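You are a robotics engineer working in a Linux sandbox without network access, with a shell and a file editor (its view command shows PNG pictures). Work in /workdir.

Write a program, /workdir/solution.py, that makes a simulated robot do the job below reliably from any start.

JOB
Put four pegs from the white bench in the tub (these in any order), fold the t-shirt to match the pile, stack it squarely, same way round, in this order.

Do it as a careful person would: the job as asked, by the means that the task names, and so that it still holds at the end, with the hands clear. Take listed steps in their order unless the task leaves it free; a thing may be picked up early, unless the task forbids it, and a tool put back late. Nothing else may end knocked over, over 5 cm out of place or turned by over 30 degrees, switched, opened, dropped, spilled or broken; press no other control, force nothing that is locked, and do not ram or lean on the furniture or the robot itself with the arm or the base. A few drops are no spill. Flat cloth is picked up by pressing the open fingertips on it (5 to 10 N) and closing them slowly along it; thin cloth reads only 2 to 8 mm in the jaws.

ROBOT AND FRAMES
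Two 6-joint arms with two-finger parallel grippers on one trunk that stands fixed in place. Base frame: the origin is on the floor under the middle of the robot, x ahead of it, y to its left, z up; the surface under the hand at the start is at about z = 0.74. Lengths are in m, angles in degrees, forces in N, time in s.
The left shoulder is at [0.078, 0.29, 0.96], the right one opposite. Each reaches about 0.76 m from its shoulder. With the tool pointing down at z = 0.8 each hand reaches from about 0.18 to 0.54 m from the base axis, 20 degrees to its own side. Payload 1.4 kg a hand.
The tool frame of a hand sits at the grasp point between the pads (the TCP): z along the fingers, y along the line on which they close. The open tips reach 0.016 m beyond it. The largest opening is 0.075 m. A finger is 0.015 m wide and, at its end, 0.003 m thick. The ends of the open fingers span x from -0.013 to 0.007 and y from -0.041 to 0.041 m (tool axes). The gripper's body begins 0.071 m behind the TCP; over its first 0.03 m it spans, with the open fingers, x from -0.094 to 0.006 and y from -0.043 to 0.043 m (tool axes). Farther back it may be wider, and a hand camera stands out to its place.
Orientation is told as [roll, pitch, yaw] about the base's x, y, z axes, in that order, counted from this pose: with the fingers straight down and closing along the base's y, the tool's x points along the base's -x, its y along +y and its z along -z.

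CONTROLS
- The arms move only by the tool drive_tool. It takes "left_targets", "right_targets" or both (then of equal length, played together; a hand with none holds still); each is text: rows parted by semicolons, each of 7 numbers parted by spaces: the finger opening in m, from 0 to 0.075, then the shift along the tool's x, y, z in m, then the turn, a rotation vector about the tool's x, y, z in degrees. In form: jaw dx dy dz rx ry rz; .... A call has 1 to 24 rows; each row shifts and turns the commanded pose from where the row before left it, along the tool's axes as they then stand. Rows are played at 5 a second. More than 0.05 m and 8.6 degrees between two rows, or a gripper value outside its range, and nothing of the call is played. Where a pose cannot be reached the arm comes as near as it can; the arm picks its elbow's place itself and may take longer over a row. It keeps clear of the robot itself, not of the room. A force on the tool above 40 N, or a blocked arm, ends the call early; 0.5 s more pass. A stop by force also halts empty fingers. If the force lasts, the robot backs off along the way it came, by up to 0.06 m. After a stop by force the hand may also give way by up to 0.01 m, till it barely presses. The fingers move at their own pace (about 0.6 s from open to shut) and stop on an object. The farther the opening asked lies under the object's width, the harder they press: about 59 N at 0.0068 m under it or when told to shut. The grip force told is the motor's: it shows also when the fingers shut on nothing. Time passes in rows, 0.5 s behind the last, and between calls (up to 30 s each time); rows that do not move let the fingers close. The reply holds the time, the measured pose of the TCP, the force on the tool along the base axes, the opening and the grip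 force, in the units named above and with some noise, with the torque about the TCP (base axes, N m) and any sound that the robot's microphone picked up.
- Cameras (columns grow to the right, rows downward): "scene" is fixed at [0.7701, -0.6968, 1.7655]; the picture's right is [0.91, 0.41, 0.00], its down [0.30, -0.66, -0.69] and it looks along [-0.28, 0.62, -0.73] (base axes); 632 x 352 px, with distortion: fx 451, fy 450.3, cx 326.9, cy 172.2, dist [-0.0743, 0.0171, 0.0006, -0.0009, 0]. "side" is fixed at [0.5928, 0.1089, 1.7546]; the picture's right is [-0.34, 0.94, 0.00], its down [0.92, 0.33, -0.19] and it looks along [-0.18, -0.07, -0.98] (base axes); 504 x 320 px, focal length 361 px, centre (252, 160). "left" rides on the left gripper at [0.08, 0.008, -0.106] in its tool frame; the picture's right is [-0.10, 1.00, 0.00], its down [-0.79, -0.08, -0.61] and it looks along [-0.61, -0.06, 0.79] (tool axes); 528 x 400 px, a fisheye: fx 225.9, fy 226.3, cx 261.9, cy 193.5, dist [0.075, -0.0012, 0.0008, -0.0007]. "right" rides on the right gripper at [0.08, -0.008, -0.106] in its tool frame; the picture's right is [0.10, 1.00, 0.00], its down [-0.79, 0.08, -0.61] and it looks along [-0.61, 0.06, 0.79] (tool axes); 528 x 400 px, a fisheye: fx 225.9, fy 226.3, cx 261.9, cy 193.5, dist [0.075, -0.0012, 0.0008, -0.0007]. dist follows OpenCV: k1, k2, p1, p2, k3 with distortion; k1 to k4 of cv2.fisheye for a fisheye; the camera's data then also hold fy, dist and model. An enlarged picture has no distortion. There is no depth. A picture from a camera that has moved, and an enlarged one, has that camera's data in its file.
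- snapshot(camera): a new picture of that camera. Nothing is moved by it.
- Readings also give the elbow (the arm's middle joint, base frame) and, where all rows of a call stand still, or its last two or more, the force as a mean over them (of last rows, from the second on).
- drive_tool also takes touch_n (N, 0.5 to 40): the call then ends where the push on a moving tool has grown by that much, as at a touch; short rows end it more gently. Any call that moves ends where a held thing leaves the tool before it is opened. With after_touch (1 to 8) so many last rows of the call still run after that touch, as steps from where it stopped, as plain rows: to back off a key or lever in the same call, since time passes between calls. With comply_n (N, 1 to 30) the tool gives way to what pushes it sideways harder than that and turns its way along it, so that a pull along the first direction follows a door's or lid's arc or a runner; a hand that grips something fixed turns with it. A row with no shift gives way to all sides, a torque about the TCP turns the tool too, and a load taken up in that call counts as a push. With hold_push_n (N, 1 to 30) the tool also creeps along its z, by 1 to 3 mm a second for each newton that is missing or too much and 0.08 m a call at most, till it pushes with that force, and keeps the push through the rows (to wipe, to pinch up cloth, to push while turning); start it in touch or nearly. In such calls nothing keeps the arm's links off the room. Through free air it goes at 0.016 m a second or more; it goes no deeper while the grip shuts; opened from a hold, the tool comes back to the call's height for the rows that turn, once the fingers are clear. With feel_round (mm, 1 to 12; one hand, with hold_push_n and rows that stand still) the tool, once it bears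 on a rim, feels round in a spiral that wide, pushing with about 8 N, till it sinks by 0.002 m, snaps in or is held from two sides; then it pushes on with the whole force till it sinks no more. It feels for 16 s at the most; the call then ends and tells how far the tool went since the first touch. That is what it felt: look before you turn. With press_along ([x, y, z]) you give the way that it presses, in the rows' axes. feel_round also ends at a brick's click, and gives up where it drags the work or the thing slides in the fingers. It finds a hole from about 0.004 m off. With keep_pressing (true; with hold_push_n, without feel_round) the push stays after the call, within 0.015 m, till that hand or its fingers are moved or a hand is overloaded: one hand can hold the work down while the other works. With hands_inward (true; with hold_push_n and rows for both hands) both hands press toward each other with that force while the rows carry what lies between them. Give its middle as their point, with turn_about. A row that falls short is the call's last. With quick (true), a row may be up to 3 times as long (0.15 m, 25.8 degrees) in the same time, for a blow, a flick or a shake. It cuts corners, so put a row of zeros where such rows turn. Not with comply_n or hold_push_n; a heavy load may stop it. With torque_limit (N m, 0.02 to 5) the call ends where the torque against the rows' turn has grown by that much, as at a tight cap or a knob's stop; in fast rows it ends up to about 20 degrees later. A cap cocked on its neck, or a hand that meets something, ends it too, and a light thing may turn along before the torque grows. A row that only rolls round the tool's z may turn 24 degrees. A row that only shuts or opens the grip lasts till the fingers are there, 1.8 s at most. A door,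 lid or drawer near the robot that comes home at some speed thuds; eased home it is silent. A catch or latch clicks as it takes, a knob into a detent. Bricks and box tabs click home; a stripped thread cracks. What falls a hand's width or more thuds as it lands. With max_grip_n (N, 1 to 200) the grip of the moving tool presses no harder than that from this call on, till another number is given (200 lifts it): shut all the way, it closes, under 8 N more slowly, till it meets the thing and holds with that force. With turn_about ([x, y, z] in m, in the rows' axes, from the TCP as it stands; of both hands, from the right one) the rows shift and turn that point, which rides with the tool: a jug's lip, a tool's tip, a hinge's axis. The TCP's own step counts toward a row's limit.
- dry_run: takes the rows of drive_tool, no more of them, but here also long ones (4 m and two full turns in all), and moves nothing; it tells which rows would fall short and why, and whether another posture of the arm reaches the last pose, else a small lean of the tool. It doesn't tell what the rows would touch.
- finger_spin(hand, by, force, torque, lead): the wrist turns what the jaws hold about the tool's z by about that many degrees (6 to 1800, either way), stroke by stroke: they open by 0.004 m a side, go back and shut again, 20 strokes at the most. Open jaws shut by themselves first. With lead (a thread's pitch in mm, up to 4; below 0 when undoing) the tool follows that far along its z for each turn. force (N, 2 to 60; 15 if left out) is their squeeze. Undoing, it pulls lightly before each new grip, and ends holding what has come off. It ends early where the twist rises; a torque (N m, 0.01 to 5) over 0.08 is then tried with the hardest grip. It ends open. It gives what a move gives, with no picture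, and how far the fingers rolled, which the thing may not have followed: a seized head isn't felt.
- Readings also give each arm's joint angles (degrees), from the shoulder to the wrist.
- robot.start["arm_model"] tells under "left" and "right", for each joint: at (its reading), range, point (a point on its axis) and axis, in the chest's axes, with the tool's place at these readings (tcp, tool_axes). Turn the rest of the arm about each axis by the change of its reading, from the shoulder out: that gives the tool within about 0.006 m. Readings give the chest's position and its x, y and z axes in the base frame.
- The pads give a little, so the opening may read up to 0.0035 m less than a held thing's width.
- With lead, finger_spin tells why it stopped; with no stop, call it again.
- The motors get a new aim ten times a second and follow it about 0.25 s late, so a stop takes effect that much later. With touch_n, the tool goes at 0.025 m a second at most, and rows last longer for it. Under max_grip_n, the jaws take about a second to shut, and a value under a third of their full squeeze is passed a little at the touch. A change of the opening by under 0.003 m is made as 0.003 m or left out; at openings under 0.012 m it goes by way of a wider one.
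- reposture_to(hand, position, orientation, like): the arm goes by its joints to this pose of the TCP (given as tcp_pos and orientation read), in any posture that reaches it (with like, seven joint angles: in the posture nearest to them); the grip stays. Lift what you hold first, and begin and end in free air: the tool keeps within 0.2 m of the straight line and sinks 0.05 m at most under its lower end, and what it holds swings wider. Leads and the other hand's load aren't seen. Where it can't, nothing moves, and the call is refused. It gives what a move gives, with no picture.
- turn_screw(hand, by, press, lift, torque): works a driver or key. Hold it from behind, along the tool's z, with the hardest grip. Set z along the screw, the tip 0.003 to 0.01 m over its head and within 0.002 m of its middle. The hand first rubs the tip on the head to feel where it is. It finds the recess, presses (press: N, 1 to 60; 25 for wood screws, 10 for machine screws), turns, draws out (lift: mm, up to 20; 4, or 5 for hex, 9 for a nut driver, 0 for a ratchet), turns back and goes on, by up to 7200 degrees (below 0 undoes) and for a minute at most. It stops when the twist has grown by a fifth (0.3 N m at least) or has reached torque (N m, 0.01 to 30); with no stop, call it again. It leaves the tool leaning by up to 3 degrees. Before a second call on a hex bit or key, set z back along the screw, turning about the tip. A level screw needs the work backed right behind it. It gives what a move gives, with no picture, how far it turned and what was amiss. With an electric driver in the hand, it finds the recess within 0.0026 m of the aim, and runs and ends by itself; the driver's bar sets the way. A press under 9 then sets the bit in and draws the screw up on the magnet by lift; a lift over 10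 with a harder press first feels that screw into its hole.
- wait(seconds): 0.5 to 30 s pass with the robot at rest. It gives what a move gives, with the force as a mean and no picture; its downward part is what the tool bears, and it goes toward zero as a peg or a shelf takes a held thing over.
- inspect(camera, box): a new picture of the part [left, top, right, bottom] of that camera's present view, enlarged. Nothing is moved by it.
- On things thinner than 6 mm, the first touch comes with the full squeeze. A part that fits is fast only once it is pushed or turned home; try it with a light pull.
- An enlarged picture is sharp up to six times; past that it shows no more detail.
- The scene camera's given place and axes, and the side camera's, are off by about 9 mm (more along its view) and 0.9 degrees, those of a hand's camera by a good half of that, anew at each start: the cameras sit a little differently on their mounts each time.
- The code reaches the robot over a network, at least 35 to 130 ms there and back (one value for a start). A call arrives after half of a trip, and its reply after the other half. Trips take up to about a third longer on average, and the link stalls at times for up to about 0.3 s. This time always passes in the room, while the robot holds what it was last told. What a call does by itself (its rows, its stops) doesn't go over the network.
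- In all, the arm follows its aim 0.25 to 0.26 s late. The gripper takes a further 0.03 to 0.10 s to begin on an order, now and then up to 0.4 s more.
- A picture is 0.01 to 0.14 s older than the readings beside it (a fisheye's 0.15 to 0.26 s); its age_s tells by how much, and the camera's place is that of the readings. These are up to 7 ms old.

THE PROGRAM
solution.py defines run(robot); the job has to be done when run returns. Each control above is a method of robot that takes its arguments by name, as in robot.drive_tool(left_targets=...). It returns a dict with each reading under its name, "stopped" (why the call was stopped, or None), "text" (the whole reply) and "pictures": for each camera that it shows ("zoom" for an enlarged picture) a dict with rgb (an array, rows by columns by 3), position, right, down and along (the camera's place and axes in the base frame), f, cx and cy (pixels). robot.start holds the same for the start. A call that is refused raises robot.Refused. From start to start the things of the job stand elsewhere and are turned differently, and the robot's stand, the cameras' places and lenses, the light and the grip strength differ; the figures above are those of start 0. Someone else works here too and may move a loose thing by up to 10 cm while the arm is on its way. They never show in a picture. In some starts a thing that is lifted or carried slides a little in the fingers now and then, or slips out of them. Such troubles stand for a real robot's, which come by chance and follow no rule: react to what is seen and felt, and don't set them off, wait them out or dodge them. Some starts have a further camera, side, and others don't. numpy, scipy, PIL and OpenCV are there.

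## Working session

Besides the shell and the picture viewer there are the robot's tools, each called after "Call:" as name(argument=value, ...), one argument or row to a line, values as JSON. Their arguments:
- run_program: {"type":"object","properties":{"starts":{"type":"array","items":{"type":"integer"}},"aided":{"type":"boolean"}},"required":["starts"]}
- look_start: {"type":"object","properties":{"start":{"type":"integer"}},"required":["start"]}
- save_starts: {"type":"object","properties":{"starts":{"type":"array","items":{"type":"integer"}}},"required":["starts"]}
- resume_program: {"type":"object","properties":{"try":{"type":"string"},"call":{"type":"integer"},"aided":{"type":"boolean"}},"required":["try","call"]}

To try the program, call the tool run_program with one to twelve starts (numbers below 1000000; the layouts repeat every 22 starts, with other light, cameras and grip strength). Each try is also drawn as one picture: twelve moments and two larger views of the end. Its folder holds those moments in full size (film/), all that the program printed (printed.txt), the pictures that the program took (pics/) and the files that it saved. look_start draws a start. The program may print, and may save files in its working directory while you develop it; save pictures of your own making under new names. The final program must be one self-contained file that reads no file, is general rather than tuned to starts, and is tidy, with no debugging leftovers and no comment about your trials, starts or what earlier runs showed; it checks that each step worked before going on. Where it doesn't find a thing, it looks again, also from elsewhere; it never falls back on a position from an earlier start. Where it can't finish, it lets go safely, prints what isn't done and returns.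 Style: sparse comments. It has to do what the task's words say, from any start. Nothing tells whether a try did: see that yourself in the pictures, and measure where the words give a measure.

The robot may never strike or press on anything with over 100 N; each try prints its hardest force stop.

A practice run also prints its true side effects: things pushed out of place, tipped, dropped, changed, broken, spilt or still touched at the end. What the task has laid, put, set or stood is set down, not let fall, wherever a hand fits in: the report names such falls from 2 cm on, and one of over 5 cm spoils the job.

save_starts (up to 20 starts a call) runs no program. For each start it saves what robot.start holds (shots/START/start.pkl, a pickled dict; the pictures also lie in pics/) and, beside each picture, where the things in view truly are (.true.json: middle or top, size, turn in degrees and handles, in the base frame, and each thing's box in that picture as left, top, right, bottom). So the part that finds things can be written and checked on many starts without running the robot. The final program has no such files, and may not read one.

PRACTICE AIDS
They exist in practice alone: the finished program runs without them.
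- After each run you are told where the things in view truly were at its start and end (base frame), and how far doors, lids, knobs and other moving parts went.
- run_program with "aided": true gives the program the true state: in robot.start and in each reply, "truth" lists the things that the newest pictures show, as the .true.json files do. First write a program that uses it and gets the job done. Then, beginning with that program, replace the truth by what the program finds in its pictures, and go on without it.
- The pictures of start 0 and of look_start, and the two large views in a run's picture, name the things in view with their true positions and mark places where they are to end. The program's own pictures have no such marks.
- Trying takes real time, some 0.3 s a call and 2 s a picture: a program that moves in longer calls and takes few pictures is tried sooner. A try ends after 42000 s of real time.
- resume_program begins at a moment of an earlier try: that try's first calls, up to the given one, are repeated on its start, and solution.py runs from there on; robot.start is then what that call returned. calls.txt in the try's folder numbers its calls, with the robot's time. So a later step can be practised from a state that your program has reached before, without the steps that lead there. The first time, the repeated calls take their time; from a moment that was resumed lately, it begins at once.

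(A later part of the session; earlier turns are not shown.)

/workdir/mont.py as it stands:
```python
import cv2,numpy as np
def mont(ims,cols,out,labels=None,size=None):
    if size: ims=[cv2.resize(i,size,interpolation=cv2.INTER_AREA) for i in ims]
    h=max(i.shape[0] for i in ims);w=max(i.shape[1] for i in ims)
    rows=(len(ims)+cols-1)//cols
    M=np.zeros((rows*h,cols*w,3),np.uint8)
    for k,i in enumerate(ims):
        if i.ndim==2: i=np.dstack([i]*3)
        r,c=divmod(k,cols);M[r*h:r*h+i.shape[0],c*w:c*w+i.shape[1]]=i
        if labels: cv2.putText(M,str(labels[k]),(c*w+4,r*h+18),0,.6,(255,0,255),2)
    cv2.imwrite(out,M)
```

```bash
cd /workdir && cat sim/bot.py sim/world.py sim/go.py; ls runs/012_start0 runs/012_start0/pics | head -80
```

```text
# stand-in robot: kinematic arms, local cloth, simple cameras
import sys,pickle,json,glob,os
sys.path[:0]=['/workdir','/workdir/sim']
for _f in('a_kin','b_cam'): exec(compile(open(f'/workdir/src/{_f}.py').read(),f'/workdir/src/{_f}.py','exec'))
from cloth import Cloth,fish
from mont import mont
PILETEX=np.zeros((250,220,3),np.uint8);PILETEX[:]=(48,120,118);fish(PILETEX,110,170,1.15);cv2.ellipse(PILETEX,(110,0),(62,55),0,0,180,(30,85,85),3)
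class Rig:
    """cloth + two floating grippers"""
    def __init__(s,near=.27,pile=((.48,-.58),0),seed=0,left=.55,byaw=0,**kw):
        s.c=Cloth(**kw);s.rng=np.random.default_rng(seed);s.near=near;s.pile=Frame(*pile);s.t=0;s.awake=1.;s.film=[];s.every=None;s.depth=None;s.tub=None;s.pegs=[];s.got={}
        s.bench=Frame(Frame((0,0),byaw).world([near+.42,left-.72]),byaw);s.setboxes()
        s.cmd={h:[np.array([.3,SIGN[h]*.3,1.3]),DOWNWARD.copy(),OPEN] for h in HANDS};s.p={h:list(v) for h,v in s.cmd.items()};s.f={h:s.cmd[h][0].copy() for h in HANDS}
        s.pin={h:[] for h in HANDS};s.closing={h:False for h in HANDS};s.ten=np.zeros(3);s.geo=9;s.press={h:0 for h in HANDS}
    def setboxes(s): s.c.boxes([(at(s.bench.origin,.64),s.bench.yaw,[.42,.72,.1],.5),(at(s.pile.origin,.72),s.pile.yaw,[.122,.1075,.061],.6),([0,0,.87],0,[.125,.38,.03],.3)]+([(at(s.tub.origin,.72),s.tub.yaw,[.065,.055,.07],.3)] if s.tub else []))
    def layers(s,xy):
        X=s.c.X[:,:3].astype(float);T=s.c.T;a=X[T[:,0],:2];u=X[T[:,1],:2]-a;v=X[T[:,2],:2]-a;d=xy-a;den=u[:,0]*v[:,1]-u[:,1]*v[:,0]+1e-15
        p=(d[:,0]*v[:,1]-d[:,1]*v[:,0])/den;q=(u[:,0]*d[:,1]-u[:,1]*d[:,0])/den;B=np.c_[1-p-q,p,q]
        return sorted([(B[t]@X[T[t],2],t,B[t],(u[t],v[t],den[t])) for t in np.where(B.min(1)>=0)[0]],key=lambda l:-l[0])
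    def floor(s,xy): return .781 if (abs(s.pile.local(xy))<[.122,.1075]).all() else .74
    def grab(s,h):
        pos,ax,jaw=s.p[h];F=s.hf(h);z=(pos+ax[:,2]*TIP)[2]
        for f in s.pegs+[s.tub]:
            if f and((z<.756 and(abs(f.local(F.origin))<[.035,.015]).all()) if f is not s.tub else(z<.785 and abs((abs(f.local(F.origin))-[.065,.055]).max())<.018)):
                s.got[h]=(f,F.local(f.origin),f.yaw-F.yaw,.0027 if f is s.tub else .014);return
        tips=[pos+ax[:,2]*TIP+ax[:,1]*k*jaw/2 for k in(-1,0,1)]
        L=[[l for l in s.layers(t[:2]) if l[0]>t[2]-.012] for t in tips];n=[len(l) for l in L]
        if max(n)==0: return
        if min(n[0],n[2])==0 and max(n[0],n[2])>0: k=0 if n[0] else 2;take=s.depth or 8
        else: k=1 if n[1] else 0;take=s.depth or s.rng.choice([2,2,3,4])
        for i,(z,t,b,(u,v,den)) in enumerate(L[k][:take]):
            d=ax[:2,0]*.006;p=(d[0]*v[1]-d[1]*v[0])/den;q=(u[0]*d[1]-u[1]*d[0])/den;db=np.array([-p-q,p,q])
            for e in((-1,1) if abs(db).max()<.45 else(0,)):
                w=b+e*db;x=w@s.c.X[s.c.T[t],:3];o=ax.T@(x-pos)-[0,(k-1)*jaw/2,0]
                s.pin[h].append(dict(v=s.c.T[t],w=w,o=o,k=k-1,i=i,end=np.array([e*.006,0,TIP-.002])+[0,(k-1)*-.003*i,-.003*(min(take,n[k])-1-i)*(k==1)]))
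        if all(s.pin.values()):
            s.geo=min(max(norm(a['w']@s.c.U[a['v']]-b['w']@s.c.U[b['v']]),a['w']@s.c.geo[np.ix_(a['v'],b['v'])]@b['w']-.005) for a in s.pin['left'] for b in s.pin['right'])
    def hf(s,h): p,a,_=s.p[h];return Frame(p+a[:,2]*TIP,heading(a[:,1]))
    def rigid(s):
        for h,(f,xy,yaw,w) in list(s.got.items()):
            R=[(g,f.local(g.origin),g.yaw-f.yaw) for g in s.pegs if f is s.tub and norm(g.origin-f.origin)<.055];F=s.hf(h);f.__init__(F.world(xy),F.yaw+yaw)
            for g,o,y in R: g.__init__(f.world(o),f.yaw+y)
            if s.cmd[h][2]>w+.004 and s.cmd[h][2]>s.p[h][2]: del s.got[h];s.setboxes()
        for h in HANDS:
            p,a,j=s.p[h];t=p+a[:,2]*TIP;d=t[:2]-s.__dict__.setdefault('lt',{}).get(h,t)[:2];s.lt[h]=t;L=s.pile.local(t);g=np.array([.122,.1075])-abs(L)
            if s.pin[h] or t[2]>.785: continue
            for f in s.pegs:
                if h not in s.got and j<.008 and t[2]<.755 and(abs(f.local(t))<[.039,.01]).all(): f.origin=f.origin+d
            if g.min()>.02 and s.press[h]>2: pass
            elif t[2]<.775 and -.008<g.min()<.02: k=g.argmin();n=-s.pile.axes[k]*np.sign(L[k]);d=d*(d@n>0)
            else: continue
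            on=(abs(s.pile.local(s.c.X[:,:2]))<.14).all(1).mean()>.8;s.pile.origin=s.pile.origin+d;s.setboxes()
            if on: s.c.X[:,:2]+=d
    def held(s,h): return np.mean([p['w']@s.c.U[p['v']] for p in s.pin[h][:2]],0) if s.pin[h] else None
    def tick(s):
        c=s.c;s.t+=.025;pos={}
        for h in HANDS:
            s.f[h]=s.f[h]+(s.cmd[h][0]-s.f[h])*.2;pos[h]=s.f[h].copy();ax=s.p[h][1]=s.p[h][1]@turn(turn_of(s.p[h][1].T@s.cmd[h][1])*.2)
            low=pos[h]+ax[:,2]*TIP;pen=s.floor(low)+.002-(low[2]-abs(ax[2,1])*s.p[h][2]/2-abs(ax[2,0])*.008);s.press[h]=max(pen,0)*500;pos[h][2]+=max(pen,0)
        d=pos['left']-pos['right'];T=max(norm(d)-s.geo,0)/(2/500+1/600) if all(s.pin.values()) else 0;s.ten=unit(d)*T
        for h in HANDS:
            s.p[h][0]=pos[h]-SIGN[h]*s.ten/500;j=s.p[h][2];g=s.cmd[h][2]
            if g<j-.002 and not s.closing[h] and not s.pin[h]: s.closing[h]=True;s.grab(h)
            if g>=j-1e-4: s.closing[h]=False
            if g>j+.002 and j>.012 and s.pin[h]: s.pin[h]=[];s.awake=1.5
            s.p[h][2]=j+np.clip(g-j,-.0015 if s.pin[h] else -.003,.003)
        n=0;s.rigid()
        for h in HANDS:
            p,ax,j=s.p[h]
            for q in s.pin[h]:
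                q['o']+=np.clip(q['end']-q['o'],-.0006,.0006);c.PV[n]=q['v'];c.PB[n,:3]=q['w'];c.PC[n]=q['w']@c.X[q['v']];c.PG[n,:3]=p+ax@(q['o']+[0,q['k']*j/2,0]);n+=1
        k=0
        for h in HANDS:
            p,ax,j=s.p[h]
            for a,b,r0,r1 in([[-.012,j/2,-.025],[-.04,j/2,-.07],.008,.03],[[-.012,-j/2,-.025],[-.04,-j/2,-.07],.008,.03],[[-.044,0,-.1],[-.044,0,-.17],.045,.04],[[.087,0,-.116],[0,0,-.118],.018,.01]):
                if norm(c.X[:,:3]-p-ax@a).min()<.09: c.CAP[k,:,:3]=[p+ax@a,ax@(np.array(b)-a),[r0,r1-r0,0]];k+=1
        if n: s.awake=1.5
        if s.awake>0: s.awake-=.025;c.m.set(npin=n,ncap=k);c.run(25)
        if s.every and int(s.t/s.every)!=int((s.t-.025)/s.every) and s.awake>0: s.snap()
    def snap(s,label=None,tilt=0,res=.004):
        box=(.13,.87,-.78,.42);im=s.c.picture(res,box,tilt);P=lambda p:(int((box[3]-p[1])/res),int((box[1]-p[0])/res))
        if not tilt:
            for f,hx,hy in[(s.pile,.122,.1075),(s.bench,.42,.72)]+([(s.tub,.065,.055)] if s.tub else []):
                cv2.polylines(im,[np.array([P(f.world([a*hx,b*hy])) for a,b in((1,1),(1,-1),(-1,-1),(-1,1))])],True,(60,60,200))
            for h in HANDS:
                if s.p[h][0][2]<1.0 or s.pin[h]: cv2.circle(im,P(s.p[h][0]),3,(255,0,0) if h=='left' else(0,0,255),-1)
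        s.film.append((im,label or '%.0f'%s.t))
    def show(s,out='/workdir/v/a.png',cols=6): mont([f[0] for f in s.film],cols,out,[f[1] for f in s.film])
    def move(s,goals,secs):
        a={h:list(s.cmd[h]) for h in goals};n=max(1,round(secs/.025));r={h:turn_of(a[h][1].T@g[1]) for h,g in goals.items()}
        for i in range(1,n+1):
            for h,g in goals.items(): s.cmd[h]=[a[h][0]+(g[0]-a[h][0])*i/n,a[h][1]@turn(r[h]*i/n),g[2] if len(g)>2 else a[h][2]]
            s.tick()
    def point(s,u,d):
        c=s.c;D=norm(c.U-[u,d]);k=np.argsort(D)[:6];A=np.c_[c.U[k]-[u,d],np.ones(6)];return np.linalg.lstsq(A,c.X[k,:3].astype(float),rcond=None)[0][2]
    def score(s,frame=None):
        L=(frame or s.pile).local(s.c.X[:,:2]);lo,hi=L.min(0),L.max(0);neck=s.point(0,.03);top=s.layers(s.point(0,.07)[:2])
        m=np.zeros((400,400),np.uint8)
        for t in s.c.T: cv2.fillConvexPoly(m,(L[t]*500+200).round().astype(np.int32),1)
        (cx,cy),(a,b),ang=cv2.minAreaRect(L.astype(np.float32));sw=abs(wrap(ang,180))>45
        return dict(edges=(np.r_[hi,-lo]-[.122,.1075]*2).round(3).tolist(),size=np.round([b,a] if sw else[a,b],3).tolist(),yaw=round(wrap(ang,90)),fill=round(float(m.sum()*4e-6/((a+.002)*(b+.002))),2),neck=(frame or s.pile).local(neck).round(3).tolist(),
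                    up=bool(top and s.c.front[top[0][1]] and s.c.U[s.c.T[top[0][1]],1].mean()<.12),z=np.percentile(s.c.X[:,2],[0,100]).round(3).tolist())
class Bot(Rig):
    class Refused(Exception): pass
    def __init__(s,sid,err=.003,noside=False,**kw):
        Rig.__init__(s,**kw);S=pickle.load(open(f'/workdir/shots/{sid}/start.pkl','rb'));s.S=S;s.issues=[]
        s.arm={h:Arm(h,S['arm_model'][h],np.array(S['chest position'])) for h in HANDS};s.cam={k:dict(v) for k,v in S['pictures'].items() if not(noside and k=='side')};s.mount={}
        for h in HANDS:
            p,a=s.arm[h].tcp0,s.arm[h].axes0;s.cmd[h]=[p,a,OPEN];s.p[h]=[p,a,OPEN];s.f[h]=p;v=View(s.cam[h],h);s.mount[h]=(a.T@(v.pos-p),a.T@v.axes)
        s.off={k:s.rng.normal(0,err,3) for k in s.cam};s.start=dict(S,pictures=s.cam)
    def reply(s,text='',stopped=None,pictures={}):
        o={'time_s':s.t,'text':text,'stopped':stopped,'pictures':pictures,'chest position':s.S['chest position']}
        for h in HANDS:
            p,a,j=s.p[h];q=s.arm[h].solve(p,a)[0];n=len({x['i'] for x in s.pin[h]})
            o.update({h+'_tcp_pos':p.tolist(),h+'_orientation':Rotation.from_matrix(a@DOWNWARD).as_euler('xyz',degrees=True).tolist(),h+'_gripper_width':max(j,.0021*n,s.got[h][3] if h in s.got else 0),h+'_grasp_force':59*(j<.002),
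                      h+'_contact_force':(-SIGN[h]*s.ten+UP*s.press[h]+s.rng.normal(0,1,3)).tolist(),h+'_joint angles':np.insert(q,2,0).tolist()})
        return o
    def drive_tool(s,quick=False,**k):
        R={h:np.array([[float(x) for x in r.split()] for r in k[h+'_targets'].split(';')]) for h in HANDS if h+'_targets' in k};n=len(next(iter(R.values())));assert n<=24;text=''
        for i in range(n):
            G={}
            for h,r in R.items():
                r=r[i];m=3 if quick else 1
                if norm(r[1:4])>.05*m or norm(r[4:])>8.6*m: raise s.Refused(f'row too long {h} {i} {r}')
                p,a,j=s.cmd[h];G[h]=(p+a@r[1:4],a@turn(r[4:]),r[0])
            Q={h:s.arm[h].solve(*G.get(h,s.cmd[h])[:2]) for h in HANDS};B=[s.arm[h].balls(Q[h][0],s.p[h][2]) for h in HANDS]
            bad=[h+' limit '+str(Q[h][0].round()) for h in R if Q[h][1].min()<-.5]
            d=(norm(B[0][:,None,:3]-B[1][:,:3])-B[0][:,None,3]-B[1][:,3]).min()
            if d<-.002: bad.append('meet %.3f'%d)
            for h,b in zip(HANDS,B):
                e=(norm(np.maximum(abs(b[3:,:3]-[0,0,.87])-[.125,.38,.027],0))-b[3:,3]).min()
                if e<-.003: s.issues.append(f'{s.t:.0f} {h} platform {e:.3f}')
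                if (b[:-4,2]-b[:-4,3]).min()<.738: s.issues.append(f'{s.t:.0f} {h} bench')
                if (s.bench.local(b)[:,1]+b[:,3]).max()>.75: s.issues.append(f'{s.t:.0f} {h} wall')
            if bad: text='out of reach '+str(bad);s.issues.append(f'{s.t:.0f} row {i}/{n} {text}');break
            still=all(abs(r[i,1:]).max()<1e-6 for r in R.values());dj=max(abs(G[h][2]-s.p[h][2]) for h in G)
            s.move(G,max(.2,dj/.06) if still else .2)
            if norm(s.ten)>22: s.issues.append(f'{s.t:.0f} tension {norm(s.ten):.0f}')
        s.move({},.6);return s.reply(text)
    def reposture_to(s,hand,position,orientation): s.move({hand:(np.array(position),Rotation.from_euler('xyz',orientation,degrees=True).as_matrix()@DOWNWARD)},1);return s.reply()
    def wait(s,seconds): s.move({},seconds);return s.reply()
    def camera(s,name):
        d=dict(s.cam[name])
        if name in HANDS:
            p,a,_=s.p[name];d['position']=p+a@s.mount[name][0];d['right'],d['down'],d['along']=(a@s.mount[name][1]).T
        return d
    def render(s,d,name):
        v=View(d,name);v.pos=v.pos+s.off[name];w,h=v.size;key=(name,round(d['f'],1),round(d['cx'],1),w,h);C=s.__dict__.setdefault('rays',{})
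        if key not in C: C[key]=cv2.resize(v.local_rays(np.dstack(np.meshgrid((np.arange(w//4)+.5)*w/(w//4)-.5,(np.arange(h//4)+.5)*h/(h//4)-.5))).astype(np.float32),(w,h))
        ray=C[key]@v.axes.T.astype(np.float32);rz=np.minimum(ray[...,2],-1e-3);im=np.zeros((h,w,3),np.float32);im[:]=(190,135,95);Z=np.full((h,w),9,np.float32)
        def slab(f,half,z,col):
            t=(z-v.pos[2])/rz;L=f.local(v.pos[:2]+ray[...,:2]*t[...,None]).astype(np.float32);m=(abs(L[...,0])<half[0])&(abs(L[...,1])<half[1])&(t>0);Z[m]=t[m]
            im[m]=col if col is not None else cv2.remap(PILETEX,110-L[...,1]*1000,125-L[...,0]*1000,cv2.INTER_LINEAR)[m]
        slab(s.bench,(.42,.72),.739,(205,203,198))
        for z in(.745,.763): slab(s.pile,(.122,.1075),z,(28,80,78))
        slab(s.pile,(.122,.1075),.78,None)
        if s.tub:
            for z in(.75,.79): slab(s.tub,(.065,.055),z,(175,140,25))
        for f in s.pegs: slab(f,(.039,.009),.75,(160,45,35))
        slab(Frame((0,0),0),(.125,.38),.9,(70,70,72))
        c=s.c;X=c.X[:,:3].astype(float);z,I,A=c.draw(v.project(X),norm(X-v.pos),np.c_[c.U,.45+.55*abs(c.normals()@[-.3,.35,.89]),X[:,2]],c.T,w,h);m=z<Z
        im[m]=c.colour(z,I,A,max(.6,.008*v.focal[0]/norm(X.mean(0)-v.pos)))[m];Z=np.minimum(Z,z)
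        for hand in HANDS:
            for k,b in enumerate(s.arm[hand].balls(s.arm[hand].solve(*s.p[hand][:2])[0],s.p[hand][2])):
                r=b[:3]-v.pos;l=norm(r)
                if l>.06 and r@v.axes[:,2]>0: im[(ray@(r/l).astype(np.float32)>np.sqrt(1-min(.75*b[3]/l,.99)**2))&(Z>l-b[3])]=(215,215,215) if k in(0,1,5,6,7) else(50,50,50)
        return dict(d,rgb=np.clip(cv2.GaussianBlur(im,(0,0),.6)+s.rng.normal(0,1.5,im.shape),0,255).astype(np.uint8))
    def snapshot(s,camera): s.move({},.1);return s.reply(pictures={camera:s.render(s.camera(camera),camera)})
    def inspect(s,camera,box):
        s.move({},.1);d=s.camera(camera);v=View(d,camera);l,t,r,b=box;R=v.local_rays(np.array([[l,t],[r,t],[l,b],[r,b]])-.5);xy=R[:,:2]/np.maximum(R[:,2:],.3);lo,hi=xy.min(0),xy.max(0)
        f=min((v.size/(hi-lo)).min(),v.focal[0]*6);c=v.size/2-(lo+hi)/2*f
        d={k:d[k] for k in('position','right','down','along','rgb')};d.update(f=f,cx=c[0],cy=c[1]);return s.reply(pictures={'zoom':s.render(d,camera)})
# stand-in worlds for the 22 layouts
from bot import *
def truth(s):
    T={}
    for f in glob.glob(f'/workdir/shots/{s}/pics/*.true.json'):
        for t in json.load(open(f))['things']: t.pop('box',None);T[json.dumps(t)]=t
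    return list(T.values())
NEAR={0:.27,1:.23,2:.2,4:.25,5:.14,6:.26,7:.16,8:.25,9:.22,10:.27,11:.14,12:.29,13:.12,14:.2,15:.27,16:.22,17:.26,18:.14,19:.21,20:.2,21:.16,3:.2}
PILE={16:(.416,-.532),11:(.468,-.615),14:(.479,-.642),17:(.461,-.575),18:(.396,-.473),12:(.55,-.46),0:(.6,-.6)}
def world(sid,seed=0,pegs=True,**kw):
    T=truth(sid);rng=np.random.default_rng(seed+sid);L=sid%22
    b=Bot(sid,near=NEAR[L],pile=(PILE.get(L,(.48,-.56)),rng.uniform(-18,18)),seed=seed,left=.65 if L in(21,6,1,12,16) else .47,**kw)
    b.tub=[Frame(t['top'],t['yaw']) for t in T if t['name']=='peg tub'][0]
    if pegs: b.pegs=[Frame(t['centre'],t['yaw']) for t in T if t['name']=='peg']
    else: b.tub=Frame((.48,.39),0)
    b.setboxes();c=[t['centre'] for t in T if t['name']=='teal t-shirt'][0]
    H=np.load('/workdir/sim/heaps.npy');X=H[rng.integers(len(H))].astype(float);X[:,:2]=Frame(c,rng.uniform(0,360)).world(X[:,:2]-X[:,:2].mean(0));b.c.place(X);b.awake=.2
    return b
def heap(seed):
    r=Rig(near=.1,pile=((.5,-2),0),seed=seed);g=r.rng;r.c.flat((.55,0),g.uniform(0,360),g.choice([-1,1]));h='left';r.depth=2
    for k in range(12):
        p=r.c.X[g.integers(r.c.N),:2].astype(float);G=lambda p,z,j:{h:(at(p,z),DOWNWARD,j)}
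        r.move(G(p,.9,.04),.3);r.move({},.5);r.move(G(p,.752,.04),.3);r.move({},.4);r.move(G(p,.755,0),.7);r.move(G((.55,0),1.35,0),1.2);r.move({},.8)
        r.move({h:(at((.55,0),.84),facing(g.uniform(-170,170)),0)},1.2);r.move({},.3);r.move({h:(*r.cmd[h][:2],.04)},.3);r.move(G((.55,0),1.1,.04),.8)
        if k and np.ptp(r.c.X[:,:2],axis=0).max()<.25+.01*k: break
    return r.c.X[:,:3].copy()
if __name__=='__main__':
    from multiprocessing import Pool
    H=Pool(2).map(heap,range(24));np.save('/workdir/sim/heaps.npy',H);print([(np.ptp(X,axis=0)*100).round().astype(int).tolist() for X in H])
# usage: go.py sid[:seed] ... [key=value]; runs solution.py on the stand-in, logs in tmp/w/<sid>_<seed>/
import shutil,time,traceback
from world import *
KW={a.split('=')[0]:eval(a.split('=')[1]) for a in sys.argv[1:] if '=' in a};SRC=open('/workdir/solution.py').read()
def one(a):
    sid,seed=(list(map(int,a.split(':')))+[0])[:2];d=f'/workdir/tmp/w/{sid}_{seed}';shutil.rmtree(d,ignore_errors=True);os.makedirs(d);os.chdir(d)
    b=world(sid,seed,**KW);G={'BOT':b};exec(compile(SRC,'/workdir/solution.py','exec'),G);t0=Frame(b.tub.origin,b.tub.yaw);p0=b.pile.origin.copy();t=time.time()
    try: G['run'](b)
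    except Exception: return a+' '+traceback.format_exc()[-700:]
    F=[l.split('FAIL')[1].strip()[:40] for l in open('log.txt') if 'FAIL' in l]
    return f"{a} t={b.t:.0f}/{time.time()-t:.0f} pegs {sum((abs(b.tub.local(f.origin))<.05).all() for f in b.pegs)} tub {norm(b.tub.origin-t0.origin):.3f} {wrap(b.tub.yaw-t0.yaw):.0f} pile {norm(b.pile.origin-p0):.3f} {b.issues[:3]} {len(F)} {sorted(set(F))}"
if __name__=='__main__':
    from multiprocessing import Pool
    cv2.setNumThreads(0)
    for o in Pool(2).imap(one,[a for a in sys.argv[1:] if '=' not in a]): print(o,flush=True)
runs/012_start0:
calls.txt
film
film.png
log.txt
pics
printed.txt
rec.pkl
solution.py

runs/012_start0/pics:
000_left.json
000_left.png
000_right.json
000_right.png
000_scene.json
000_scene.png
000_side.json
000_side.png
002_side.json
002_side.png
003_scene.json
003_scene.png
004_left.json
004_left.png
005_right.json
005_right.png
007_left.json
007_left.png
010_left.json
010_left.png
012_left.json
012_left.png
015_left.json
015_left.png
017_left.json
017_left.png
020_left.json
020_left.png
022_right.json
022_right.png
025_right.json
025_right.png
027_right.json
027_right.png
030_right.json
030_right.png
032_right.json
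032_right.png
035_right.json
035_right.png
037_side.json
037_side.png
038_scene.json
038_scene.png
039_left.json
039_left.png
040_right.json
040_right.png
043_left.json
043_left.png
047_left.json
047_left.png
052_side.json
052_side.png
053_scene.json
053_scene.png
054_left.json
054_left.png
055_right.json
055_right.png
057_left.json
057_left.png
061_left.json
061_left.png
066_side.json
066_side.png
067_scene.json
067_scene.png
068_left.json
```

```bash
cd /workdir && for s in 0 4 13; do echo "=== $s"; cut -c1-260 runs/012_start$s/log.txt | grep -v "pile score" | head -60; tail -n 12 runs/012_start$s/printed.txt | cut -c1-200; done
```

```text
=== 0
[5 2s 15] seen [('tub', array([0.38 , 0.314]), 164), ('peg', array([0.74 , 0.042]), 106), ('peg', array([0.595, 0.204]), 96), ('peg', array([0.493, 0.067]), 95)]
[34 40s 173] seen [('tub', array([0.379, 0.313]), 166), ('peg', array([0.74 , 0.042]), 106), ('peg', array([0.595, 0.204]), 96), ('peg', array([0.493, 0.067]), 95)]
[34 40s 174] bias [array([-2.09 ,  0.544, -1.161,  3.97 , -1.164,  1.139]), array([ 2.535, -0.117,  0.264, -2.695,  2.761, -3.151])]
[34 40s 174] edge [0.252 0.004] 1.0 324
[34 40s 174] seen [('tub', array([0.364, 0.32 ]), 167), ('pile', array([ 0.452, -0.599]), -14), ('peg', array([0.732, 0.056]), 108), ('peg', array([0.585, 0.215]), 99), ('peg', array([0.485, 0.076]), 94), ('peg', array([ 0.355, -0.183]), 27)]
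[36 46s 191] peg left [0.585 0.215] 0.1108 []
[37 50s 206] gripped [0.585 0.215 0.745] 0.0146 [ 2.3 -0.4  0.6]
[39 52s 220] tub moved? 0.003947001
[40 55s 231] lowered [0.389 0.314 0.762] 0.0146 [ 0.8  0.4 -0.7]
[46 60s 259] seen [('tub', array([0.365, 0.318]), 169), ('pile', array([ 0.452, -0.583]), -21), ('peg', array([0.732, 0.056]), 108), ('peg', array([0.485, 0.076]), 90), ('peg', array([ 0.357, -0.182]), 31)]
[48 64s 280] peg left [0.485 0.076] 0.0048 [array([-0.002, -0.007])]
[49 68s 300] gripped [0.484 0.068 0.746] 0.0153 [ 0.4 -0.6  1. ]
[51 71s 323] tub moved? 0.009736517
[52 73s 337] lowered [0.344 0.323 0.761] 0.0151 [0.1 0.4 1. ]
[58 79s 376] seen [('tub', array([0.364, 0.318]), 169), ('pile', array([ 0.452, -0.583]), -21), ('peg', array([0.731, 0.057]), 108), ('peg', array([ 0.355, -0.182]), 29)]
[60 83s 392] peg left [ 0.355 -0.182] 11.4375 [array([ 0.004, -0.01 ])]
[61 88s 414] gripped [ 0.362 -0.195  0.754] 0.0136 [-1.  -0.7  2.8]
[63 91s 434] tub moved? 0.0029517817
[64 93s 445] lowered [0.381 0.321 0.777] 0.0136 [-1.9 -0.2  8. ]
[70 98s 477] seen [('tub', array([0.365, 0.319]), 167), ('pile', array([ 0.452, -0.583]), -21), ('peg', array([0.732, 0.056]), 108)]
[77 109s 520] seen [('tub', array([0.364, 0.317]), 167), ('pile', array([ 0.452, -0.583]), -21), ('peg', array([0.738, 0.055]), 110)]
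[84 119s 561] seen [('tub', array([0.364, 0.318]), 166), ('pile', array([ 0.452, -0.583]), -21), ('peg', array([0.736, 0.056]), 108)]
[91 130s 603] seen [('tub', array([0.364, 0.317]), 166), ('pile', array([ 0.453, -0.583]), -21), ('peg', array([0.737, 0.056]), 112)]
[98 140s 639] seen [('tub', array([0.364, 0.319]), 166), ('pile', array([ 0.452, -0.583]), -21), ('peg', array([0.737, 0.056]), 112)]
[105 151s 669] seen [('tub', array([0.365, 0.319]), 166), ('pile', array([ 0.453, -0.583]), -21), ('peg', array([0.736, 0.056]), 114)]
[112 161s 698] seen [('tub', array([0.364, 0.317]), 166), ('pile', array([ 0.453, -0.583]), -21), ('peg', array([0.737, 0.056]), 112)]
[119 172s 722] seen [('tub', array([0.364, 0.318]), 166), ('pile', array([ 0.453, -0.583]), -21), ('peg', array([0.736, 0.059]), 112)]
[126 182s 746] seen [('tub', array([0.365, 0.319]), 166), ('pile', array([ 0.453, -0.583]), -21), ('peg', array([0.74 , 0.057]), 112)]
[133 193s 772] seen [('tub', array([0.364, 0.318]), 166), ('pile', array([ 0.453, -0.583]), -21), ('peg', array([0.739, 0.059]), 112)]
[140 203s 801] seen [('tub', array([0.364, 0.317]), 167), ('pile', array([ 0.453, -0.583]), -21), ('peg', array([0.737, 0.059]), 117)]
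[147 214s 828] seen [('tub', array([0.364, 0.319]), 167), ('pile', array([ 0.452, -0.583]), -21), ('peg', array([0.739, 0.06 ]), 113)]
[147 214s 828] END 13 3 1
=== 4
[5 2s 14] seen [('tub', array([0.335, 0.191]), 117), ('peg', array([0.664, 0.296]), 83), ('peg', array([ 0.681, -0.038]), 59), ('peg', array([0.324, 0.318]), 85), ('peg', array([0.502, 0.29 ]), 173)]
[34 37s 156] seen [('tub', array([0.335, 0.191]), 117), ('peg', array([0.666, 0.295]), 80), ('peg', array([ 0.681, -0.038]), 59), ('peg', array([0.326, 0.329]), 84), ('peg', array([0.502, 0.29 ]), 173)]
[34 37s 156] bias [array([-0.365, -0.741,  0.573,  1.37 ,  0.846, -0.865]), array([ 0.92 , -0.145,  0.374, -1.437, -0.217,  0.928])]
[34 37s 157] edge [0.246 0.   ] 0.0 322
[34 37s 157] seen [('tub', array([0.33 , 0.195]), 111), ('peg', array([0.664, 0.301]), 85), ('peg', array([0.5  , 0.292]), 174), ('peg', array([0.322, 0.331]), 86), ('peg', array([ 0.677, -0.035]), 59)]
[36 42s 174] peg left [0.5   0.292] 0.0014 [array([-0.006, -0.001])]
[37 46s 188] gripped [0.494 0.291 0.746] 0.0146 [-1.8 -0.2  0. ]
[39 49s 200] tub moved? 0.0
[40 51s 208] lowered [0.348 0.202 0.759] 0.0146 [0.6 0.4 1.8]
[46 56s 233] seen [('tub', array([0.33 , 0.195]), 110), ('peg', array([0.664, 0.301]), 85), ('peg', array([0.322, 0.331]), 87), ('peg', array([ 0.678, -0.034]), 59)]
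[48 59s 247] peg left [0.664 0.301] 24.4986 []
[49 63s 261] gripped [0.668 0.319 0.752] 0.0134 [-5.1  0.8  1.3]
[51 66s 283] tub moved? 0.0014992504
[52 68s 297] lowered [0.349 0.219 0.767] 0.0134 [-1.9  1.4  5.8]
[58 73s 332] seen [('tub', array([0.33 , 0.194]), 108), ('peg', array([0.322, 0.331]), 86), ('peg', array([ 0.677, -0.035]), 59)]
[60 76s 346] peg left [0.322 0.331] 0.0019 [array([-0.003,  0.005])]
[61 80s 364] gripped [0.32  0.335 0.744] 0.0153 [2.  1.3 1.7]
[63 83s 382] tub moved? 6.863104e-05
[64 85s 395] lowered [0.333 0.185 0.764] 0.0151 [0.4 0.9 4.4]
[70 90s 424] seen [('tub', array([0.331, 0.195]), 108), ('peg', array([ 0.677, -0.035]), 59)]
[72 94s 438] peg right [ 0.677 -0.035] 6.0023 [array([ 0.005, -0.006])]
[73 98s 496] gripped [ 0.675 -0.054  0.747] 0.0169 [-1.1  1.   1.4]
[75 101s 517] tub moved? 0.0014641288
[76 102s 521]   > right hand out of reach, approached as far as the arm can: row 2 (row 2: the arm would meet the robot's body; short by 0.019 m and 1.0 degrees)
[76 102s 521] FAIL a movement was stopped (out of reach)
[78 105s 538]   > right hand out of reach, approached as far as the arm can: row 4 (row 4: the arm can't take that pose from this posture; short by 0.036 m and 5.0 degr
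  File "solution.py", line 1182, in run
    B.survey()
    ~~~~~~~~^^
  File "solution.py", line 846, in survey
    self.body.park()
    ~~~~~~~~~~~~~~^^
  File "solution.py", line 416, in park
    Move(self).swing(dict.fromkeys(HANDS, PARK), {h: 0.03 for h in HANDS if self.jaw[h]}).pause(2).play()
    ~~~~~~~~~~~~~~~~~~~~~~~~~~~~~~~~~~~~~~~~~~~~~~~~~~~~~~~~~~~~~~~~~~~~~~~~~~~~~~~~~~~~~~~~~~~~~~~~~~~^^
  File "solution.py", line 519, in play
    raise Failure("a movement was stopped (%s)" % (self.body.now["stopped"] or "out of reach"))
<run_path>.Failure: a movement was stopped (out of reach)
=== 13
[5 2s 15] seen [('tub', array([0.476, 0.241]), 16), ('peg', array([0.176, 0.191]), 82), ('peg', array([ 0.212, -0.089]), 126), ('peg', array([0.429, 0.072]), 35), ('peg', array([0.69 , 0.347]), 67)]
[34 39s 164] seen [('tub', array([0.476, 0.241]), 16), ('peg', array([0.176, 0.191]), 82), ('peg', array([ 0.213, -0.087]), 119), ('peg', array([0.428, 0.072]), 35), ('peg', array([0.689, 0.347]), 66)]
[34 39s 164] bias [array([-0.302, -0.07 , -0.054, -0.757,  0.254,  0.527]), array([-0.694,  0.713, -0.086, -0.597, -1.349, -0.521])]
[34 39s 165] edge [0.159 0.   ] 0.0 109
[34 39s 165] seen [('tub', array([0.481, 0.257]), 17), ('peg', array([0.179, 0.208]), 80), ('peg', array([0.436, 0.084]), 31), ('peg', array([ 0.219, -0.085]), 130), ('peg', array([0.696, 0.366]), 66)]
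[35 43s 180]   > left hand out of reach, approached as far as the arm can: row 7 (row 7: the arm would meet the robot's body; short by 0.007 m and 1.0 degrees)
[35 43s 180]   > stopped in row 8 (left hand): the arm was blocked (arm near the robot's body); the commanded pose is now the measured one
[35 43s 180] FAIL a movement was stopped (stopped in row 8 (left hand): the arm was blocked (arm near the robot's body); the commanded pose is now the measured one)
[40 45s 197] seen [('tub', array([0.48 , 0.257]), 17), ('peg', array([0.179, 0.208]), 81), ('peg', array([ 0.221, -0.084]), 131), ('peg', array([0.437, 0.085]), 31), ('peg', array([0.696, 0.366]), 66)]
[41 48s 208]   > left hand out of reach, approached as far as the arm can: row 7 (row 7: the arm would meet the robot's body; short by 0.008 m and 1.0 degrees)
[41 48s 208]   > stopped in row 8 (left hand): the arm was blocked (arm near the robot's body); the commanded pose is now the measured one
[41 48s 208] FAIL a movement was stopped (stopped in row 8 (left hand): the arm was blocked (arm near the robot's body); the commanded pose is now the measured one)
[46 51s 227] seen [('tub', array([0.48 , 0.257]), 17), ('peg', array([0.179, 0.208]), 80), ('peg', array([ 0.221, -0.083]), 130), ('peg', array([0.437, 0.085]), 31), ('peg', array([0.696, 0.366]), 66)]
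[47 54s 236]   > left hand out of reach, approached as far as the arm can: row 7 (row 7: the arm would meet the robot's body; short by 0.006 m and 1.0 degrees)
[47 54s 236]   > stopped in row 8 (left hand): the arm was blocked (arm near the robot's body); the commanded pose is now the measured one
[47 54s 236] FAIL a movement was stopped (stopped in row 8 (left hand): the arm was blocked (arm near the robot's body); the commanded pose is now the measured one)
[52 56s 255] seen [('tub', array([0.48 , 0.257]), 17), ('peg', array([0.179, 0.206]), 81), ('peg', array([ 0.22 , -0.084]), 132), ('peg', array([0.436, 0.085]), 31), ('peg', array([0.696, 0.366]), 66)]
[53 59s 264]   > left hand out of reach, approached as far as the arm can: row 7 (row 7: the arm would meet the robot's body; short by 0.01 m and 2.0 degrees)
[53 59s 264]   > stopped in row 7 (left hand): the arm was blocked (arm near the robot's body); the commanded pose is now the measured one
[53 59s 264] FAIL a movement was stopped (stopped in row 7 (left hand): the arm was blocked (arm near the robot's body); the commanded pose is now the measured one)
[58 61s 282] seen [('tub', array([0.48 , 0.257]), 17), ('peg', array([0.179, 0.207]), 81), ('peg', array([ 0.219, -0.084]), 130), ('peg', array([0.436, 0.085]), 31), ('peg', array([0.696, 0.366]), 66)]
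[59 64s 292]   > left hand out of reach, approached as far as the arm can: row 7 (row 7: the arm would meet the robot's body; short by 0.006 m and 1.0 degrees)
[59 64s 292]   > stopped in row 8 (left hand): the arm was blocked (arm near the robot's body); the commanded pose is now the measured one
[59 64s 292] FAIL a movement was stopped (stopped in row 8 (left hand): the arm was blocked (arm near the robot's body); the commanded pose is now the measured one)
[64 66s 311] seen [('tub', array([0.482, 0.257]), 17), ('peg', array([0.179, 0.208]), 81), ('peg', array([ 0.22 , -0.083]), 132), ('peg', array([0.437, 0.084]), 31), ('peg', array([0.697, 0.366]), 67)]
[65 69s 320]   > left hand out of reach, approached as far as the arm can: row 7 (row 7: the arm would meet the robot's body; short by 0.011 m and 2.0 degrees)
[65 69s 320]   > stopped in row 7 (left hand): the arm was blocked (arm near the robot's body); the commanded pose is now the measured one
[65 69s 320] FAIL a movement was stopped (stopped in row 7 (left hand): the arm was blocked (arm near the robot's body); the commanded pose is now the measured one)
[70 72s 337] seen [('tub', array([0.48 , 0.257]), 17), ('peg', array([0.179, 0.208]), 81), ('peg', array([ 0.22 , -0.083]), 131), ('peg', array([0.436, 0.085]), 31), ('peg', array([0.696, 0.366]), 66)]
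[71 75s 347]   > left hand out of reach, approached as far as the arm can: row 7 (row 7: the arm would meet the robot's body; short by 0.012 m and 2.0 degrees)
[71 75s 347]   > stopped in row 7 (left hand): the arm was blocked (arm near the robot's body); the commanded pose is now the measured one
[71 75s 347] FAIL a movement was stopped (stopped in row 7 (left hand): the arm was blocked (arm near the robot's body); the commanded pose is now the measured one)
[76 77s 364] seen [('tub', array([0.48 , 0.257]), 17), ('peg', array([0.179, 0.206]), 80), ('peg', array([0.436, 0.085]), 31), ('peg', array([ 0.22 , -0.084]), 130), ('peg', array([0.696, 0.366]), 66)]
[77 80s 373]   > left hand out of reach, approached as far as the arm can: row 7 (row 7: the arm would meet the robot's body; short by 0.007 m and 1.0 degrees)
[77 80s 373]   > stopped in row 8 (left hand): the arm was blocked (arm near the robot's body); the commanded pose is now the measured one
[77 80s 373] FAIL a movement was stopped (stopped in row 8 (left hand): the arm was blocked (arm near the robot's body); the commanded pose is now the measured one)
[82 82s 389] seen [('tub', array([0.48 , 0.257]), 17), ('peg', array([0.179, 0.208]), 80), ('peg', array([ 0.22 , -0.084]), 129), ('peg', array([0.436, 0.085]), 31), ('peg', array([0.696, 0.366]), 66)]
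[83 85s 397]   > left hand out of reach, approached as far as the arm can: row 7 (row 7: the arm would meet the robot's body; short by 0.009 m and 1.0 degrees)
[83 85s 397]   > stopped in row 7 (left hand): the arm was blocked (arm near the robot's body); the commanded pose is now the measured one
[83 85s 397] FAIL a movement was stopped (stopped in row 7 (left hand): the arm was blocked (arm near the robot's body); the commanded pose is now the measured one)
[88 88s 411] seen [('tub', array([0.48 , 0.257]), 17), ('peg', array([0.178, 0.206]), 81), ('peg', array([ 0.219, -0.083]), 130), ('peg', array([0.436, 0.085]), 31), ('peg', array([0.696, 0.366]), 66)]
[89 90s 420]   > left hand out of reach, approached as far as the arm can: row 7 (row 7: the arm would meet the robot's body; short by 0.012 m and 2.0 degrees)
[89 90s 420]   > stopped in row 7 (left hand): the arm was blocked (arm near the robot's body); the commanded pose is now the measured one
[89 90s 420] FAIL a movement was stopped (stopped in row 7 (left hand): the arm was blocked (arm near the robot's body); the commanded pose is now the measured one)
[94 93s 434] seen [('tub', array([0.48 , 0.257]), 17), ('peg', array([0.179, 0.208]), 81), ('peg', array([0.435, 0.085]), 34), ('peg', array([ 0.219, -0.085]), 129), ('peg', array([0.696, 0.366]), 66)]
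[95 96s 443]   > left hand out of reach, approached as far as the arm can: row 7 (row 7: the arm would meet the robot's body; short by 0.008 m and 1.0 degrees)
[95 96s 443]   > stopped in row 8 (left hand): the arm was blocked (arm near the robot's body); the commanded pose is now the measured one
[95 96s 443] FAIL a movement was stopped (stopped in row 8 (left hand): the arm was blocked (arm near the robot's body); the commanded pose is now the measured one)
[100 98s 457] seen [('tub', array([0.481, 0.257]), 17), ('peg', array([0.179, 0.206]), 82), ('peg', array([0.436, 0.083]), 31), ('peg', array([ 0.219, -0.084]), 131), ('peg', array([0.698, 0.365]), 68)]
[101 101s 464]   > left hand out of reach, approached as far as the arm can: row 7 (row 7: the arm would meet the robot's body; short by 0.011 m and 2.0 degrees)
[101 101s 464]   > stopped in row 8 (left hand): the arm was blocked (arm near the robot's body); the commanded pose is now the measured one
[101 101s 464] FAIL a movement was stopped (stopped in row 8 (left hand): the arm was blocked (arm near the robot's body); the commanded pose is now the measured one)
[106 104s 477] seen [('tub', array([0.48 , 0.257]), 17), ('peg', array([0.179, 0.206]), 81), ('peg', array([ 0.22 , -0.084]), 132), ('peg', array([0.437, 0.085]), 31), ('peg', array([0.696, 0.366]), 66)]
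[107 106s 486]   > left hand out of reach, approached as far as the arm can: row 7 (row 7: the arm would meet the robot's body; short by 0.014 m and 2.0 degrees)
[107 106s 486]   > stopped in row 8 (left hand): the arm was blocked (arm near the robot's body); the commanded pose is now the measured one
[107 106s 486] FAIL a movement was stopped (stopped in row 8 (left hand): the arm was blocked (arm near the robot's body); the commanded pose is now the measured one)
[112 109s 500] seen [('tub', array([0.481, 0.257]), 17), ('peg', array([0.18 , 0.206]), 80), ('peg', array([0.436, 0.084]), 31), ('peg', array([ 0.219, -0.083]), 132), ('peg', array([0.697, 0.366]), 67)]
[113 112s 507]   > left hand out of reach, approached as far as the arm can: row 7 (row 7: the arm would meet the robot's body; short by 0.008 m and 1.0 degrees)
[113 112s 507]   > stopped in row 7 (left hand): the arm was blocked (arm near the robot's body); the commanded pose is now the measured one
[113 112s 507] FAIL a movement was stopped (stopped in row 7 (left hand): the arm was blocked (arm near the robot's body); the commanded pose is now the measured one)
```

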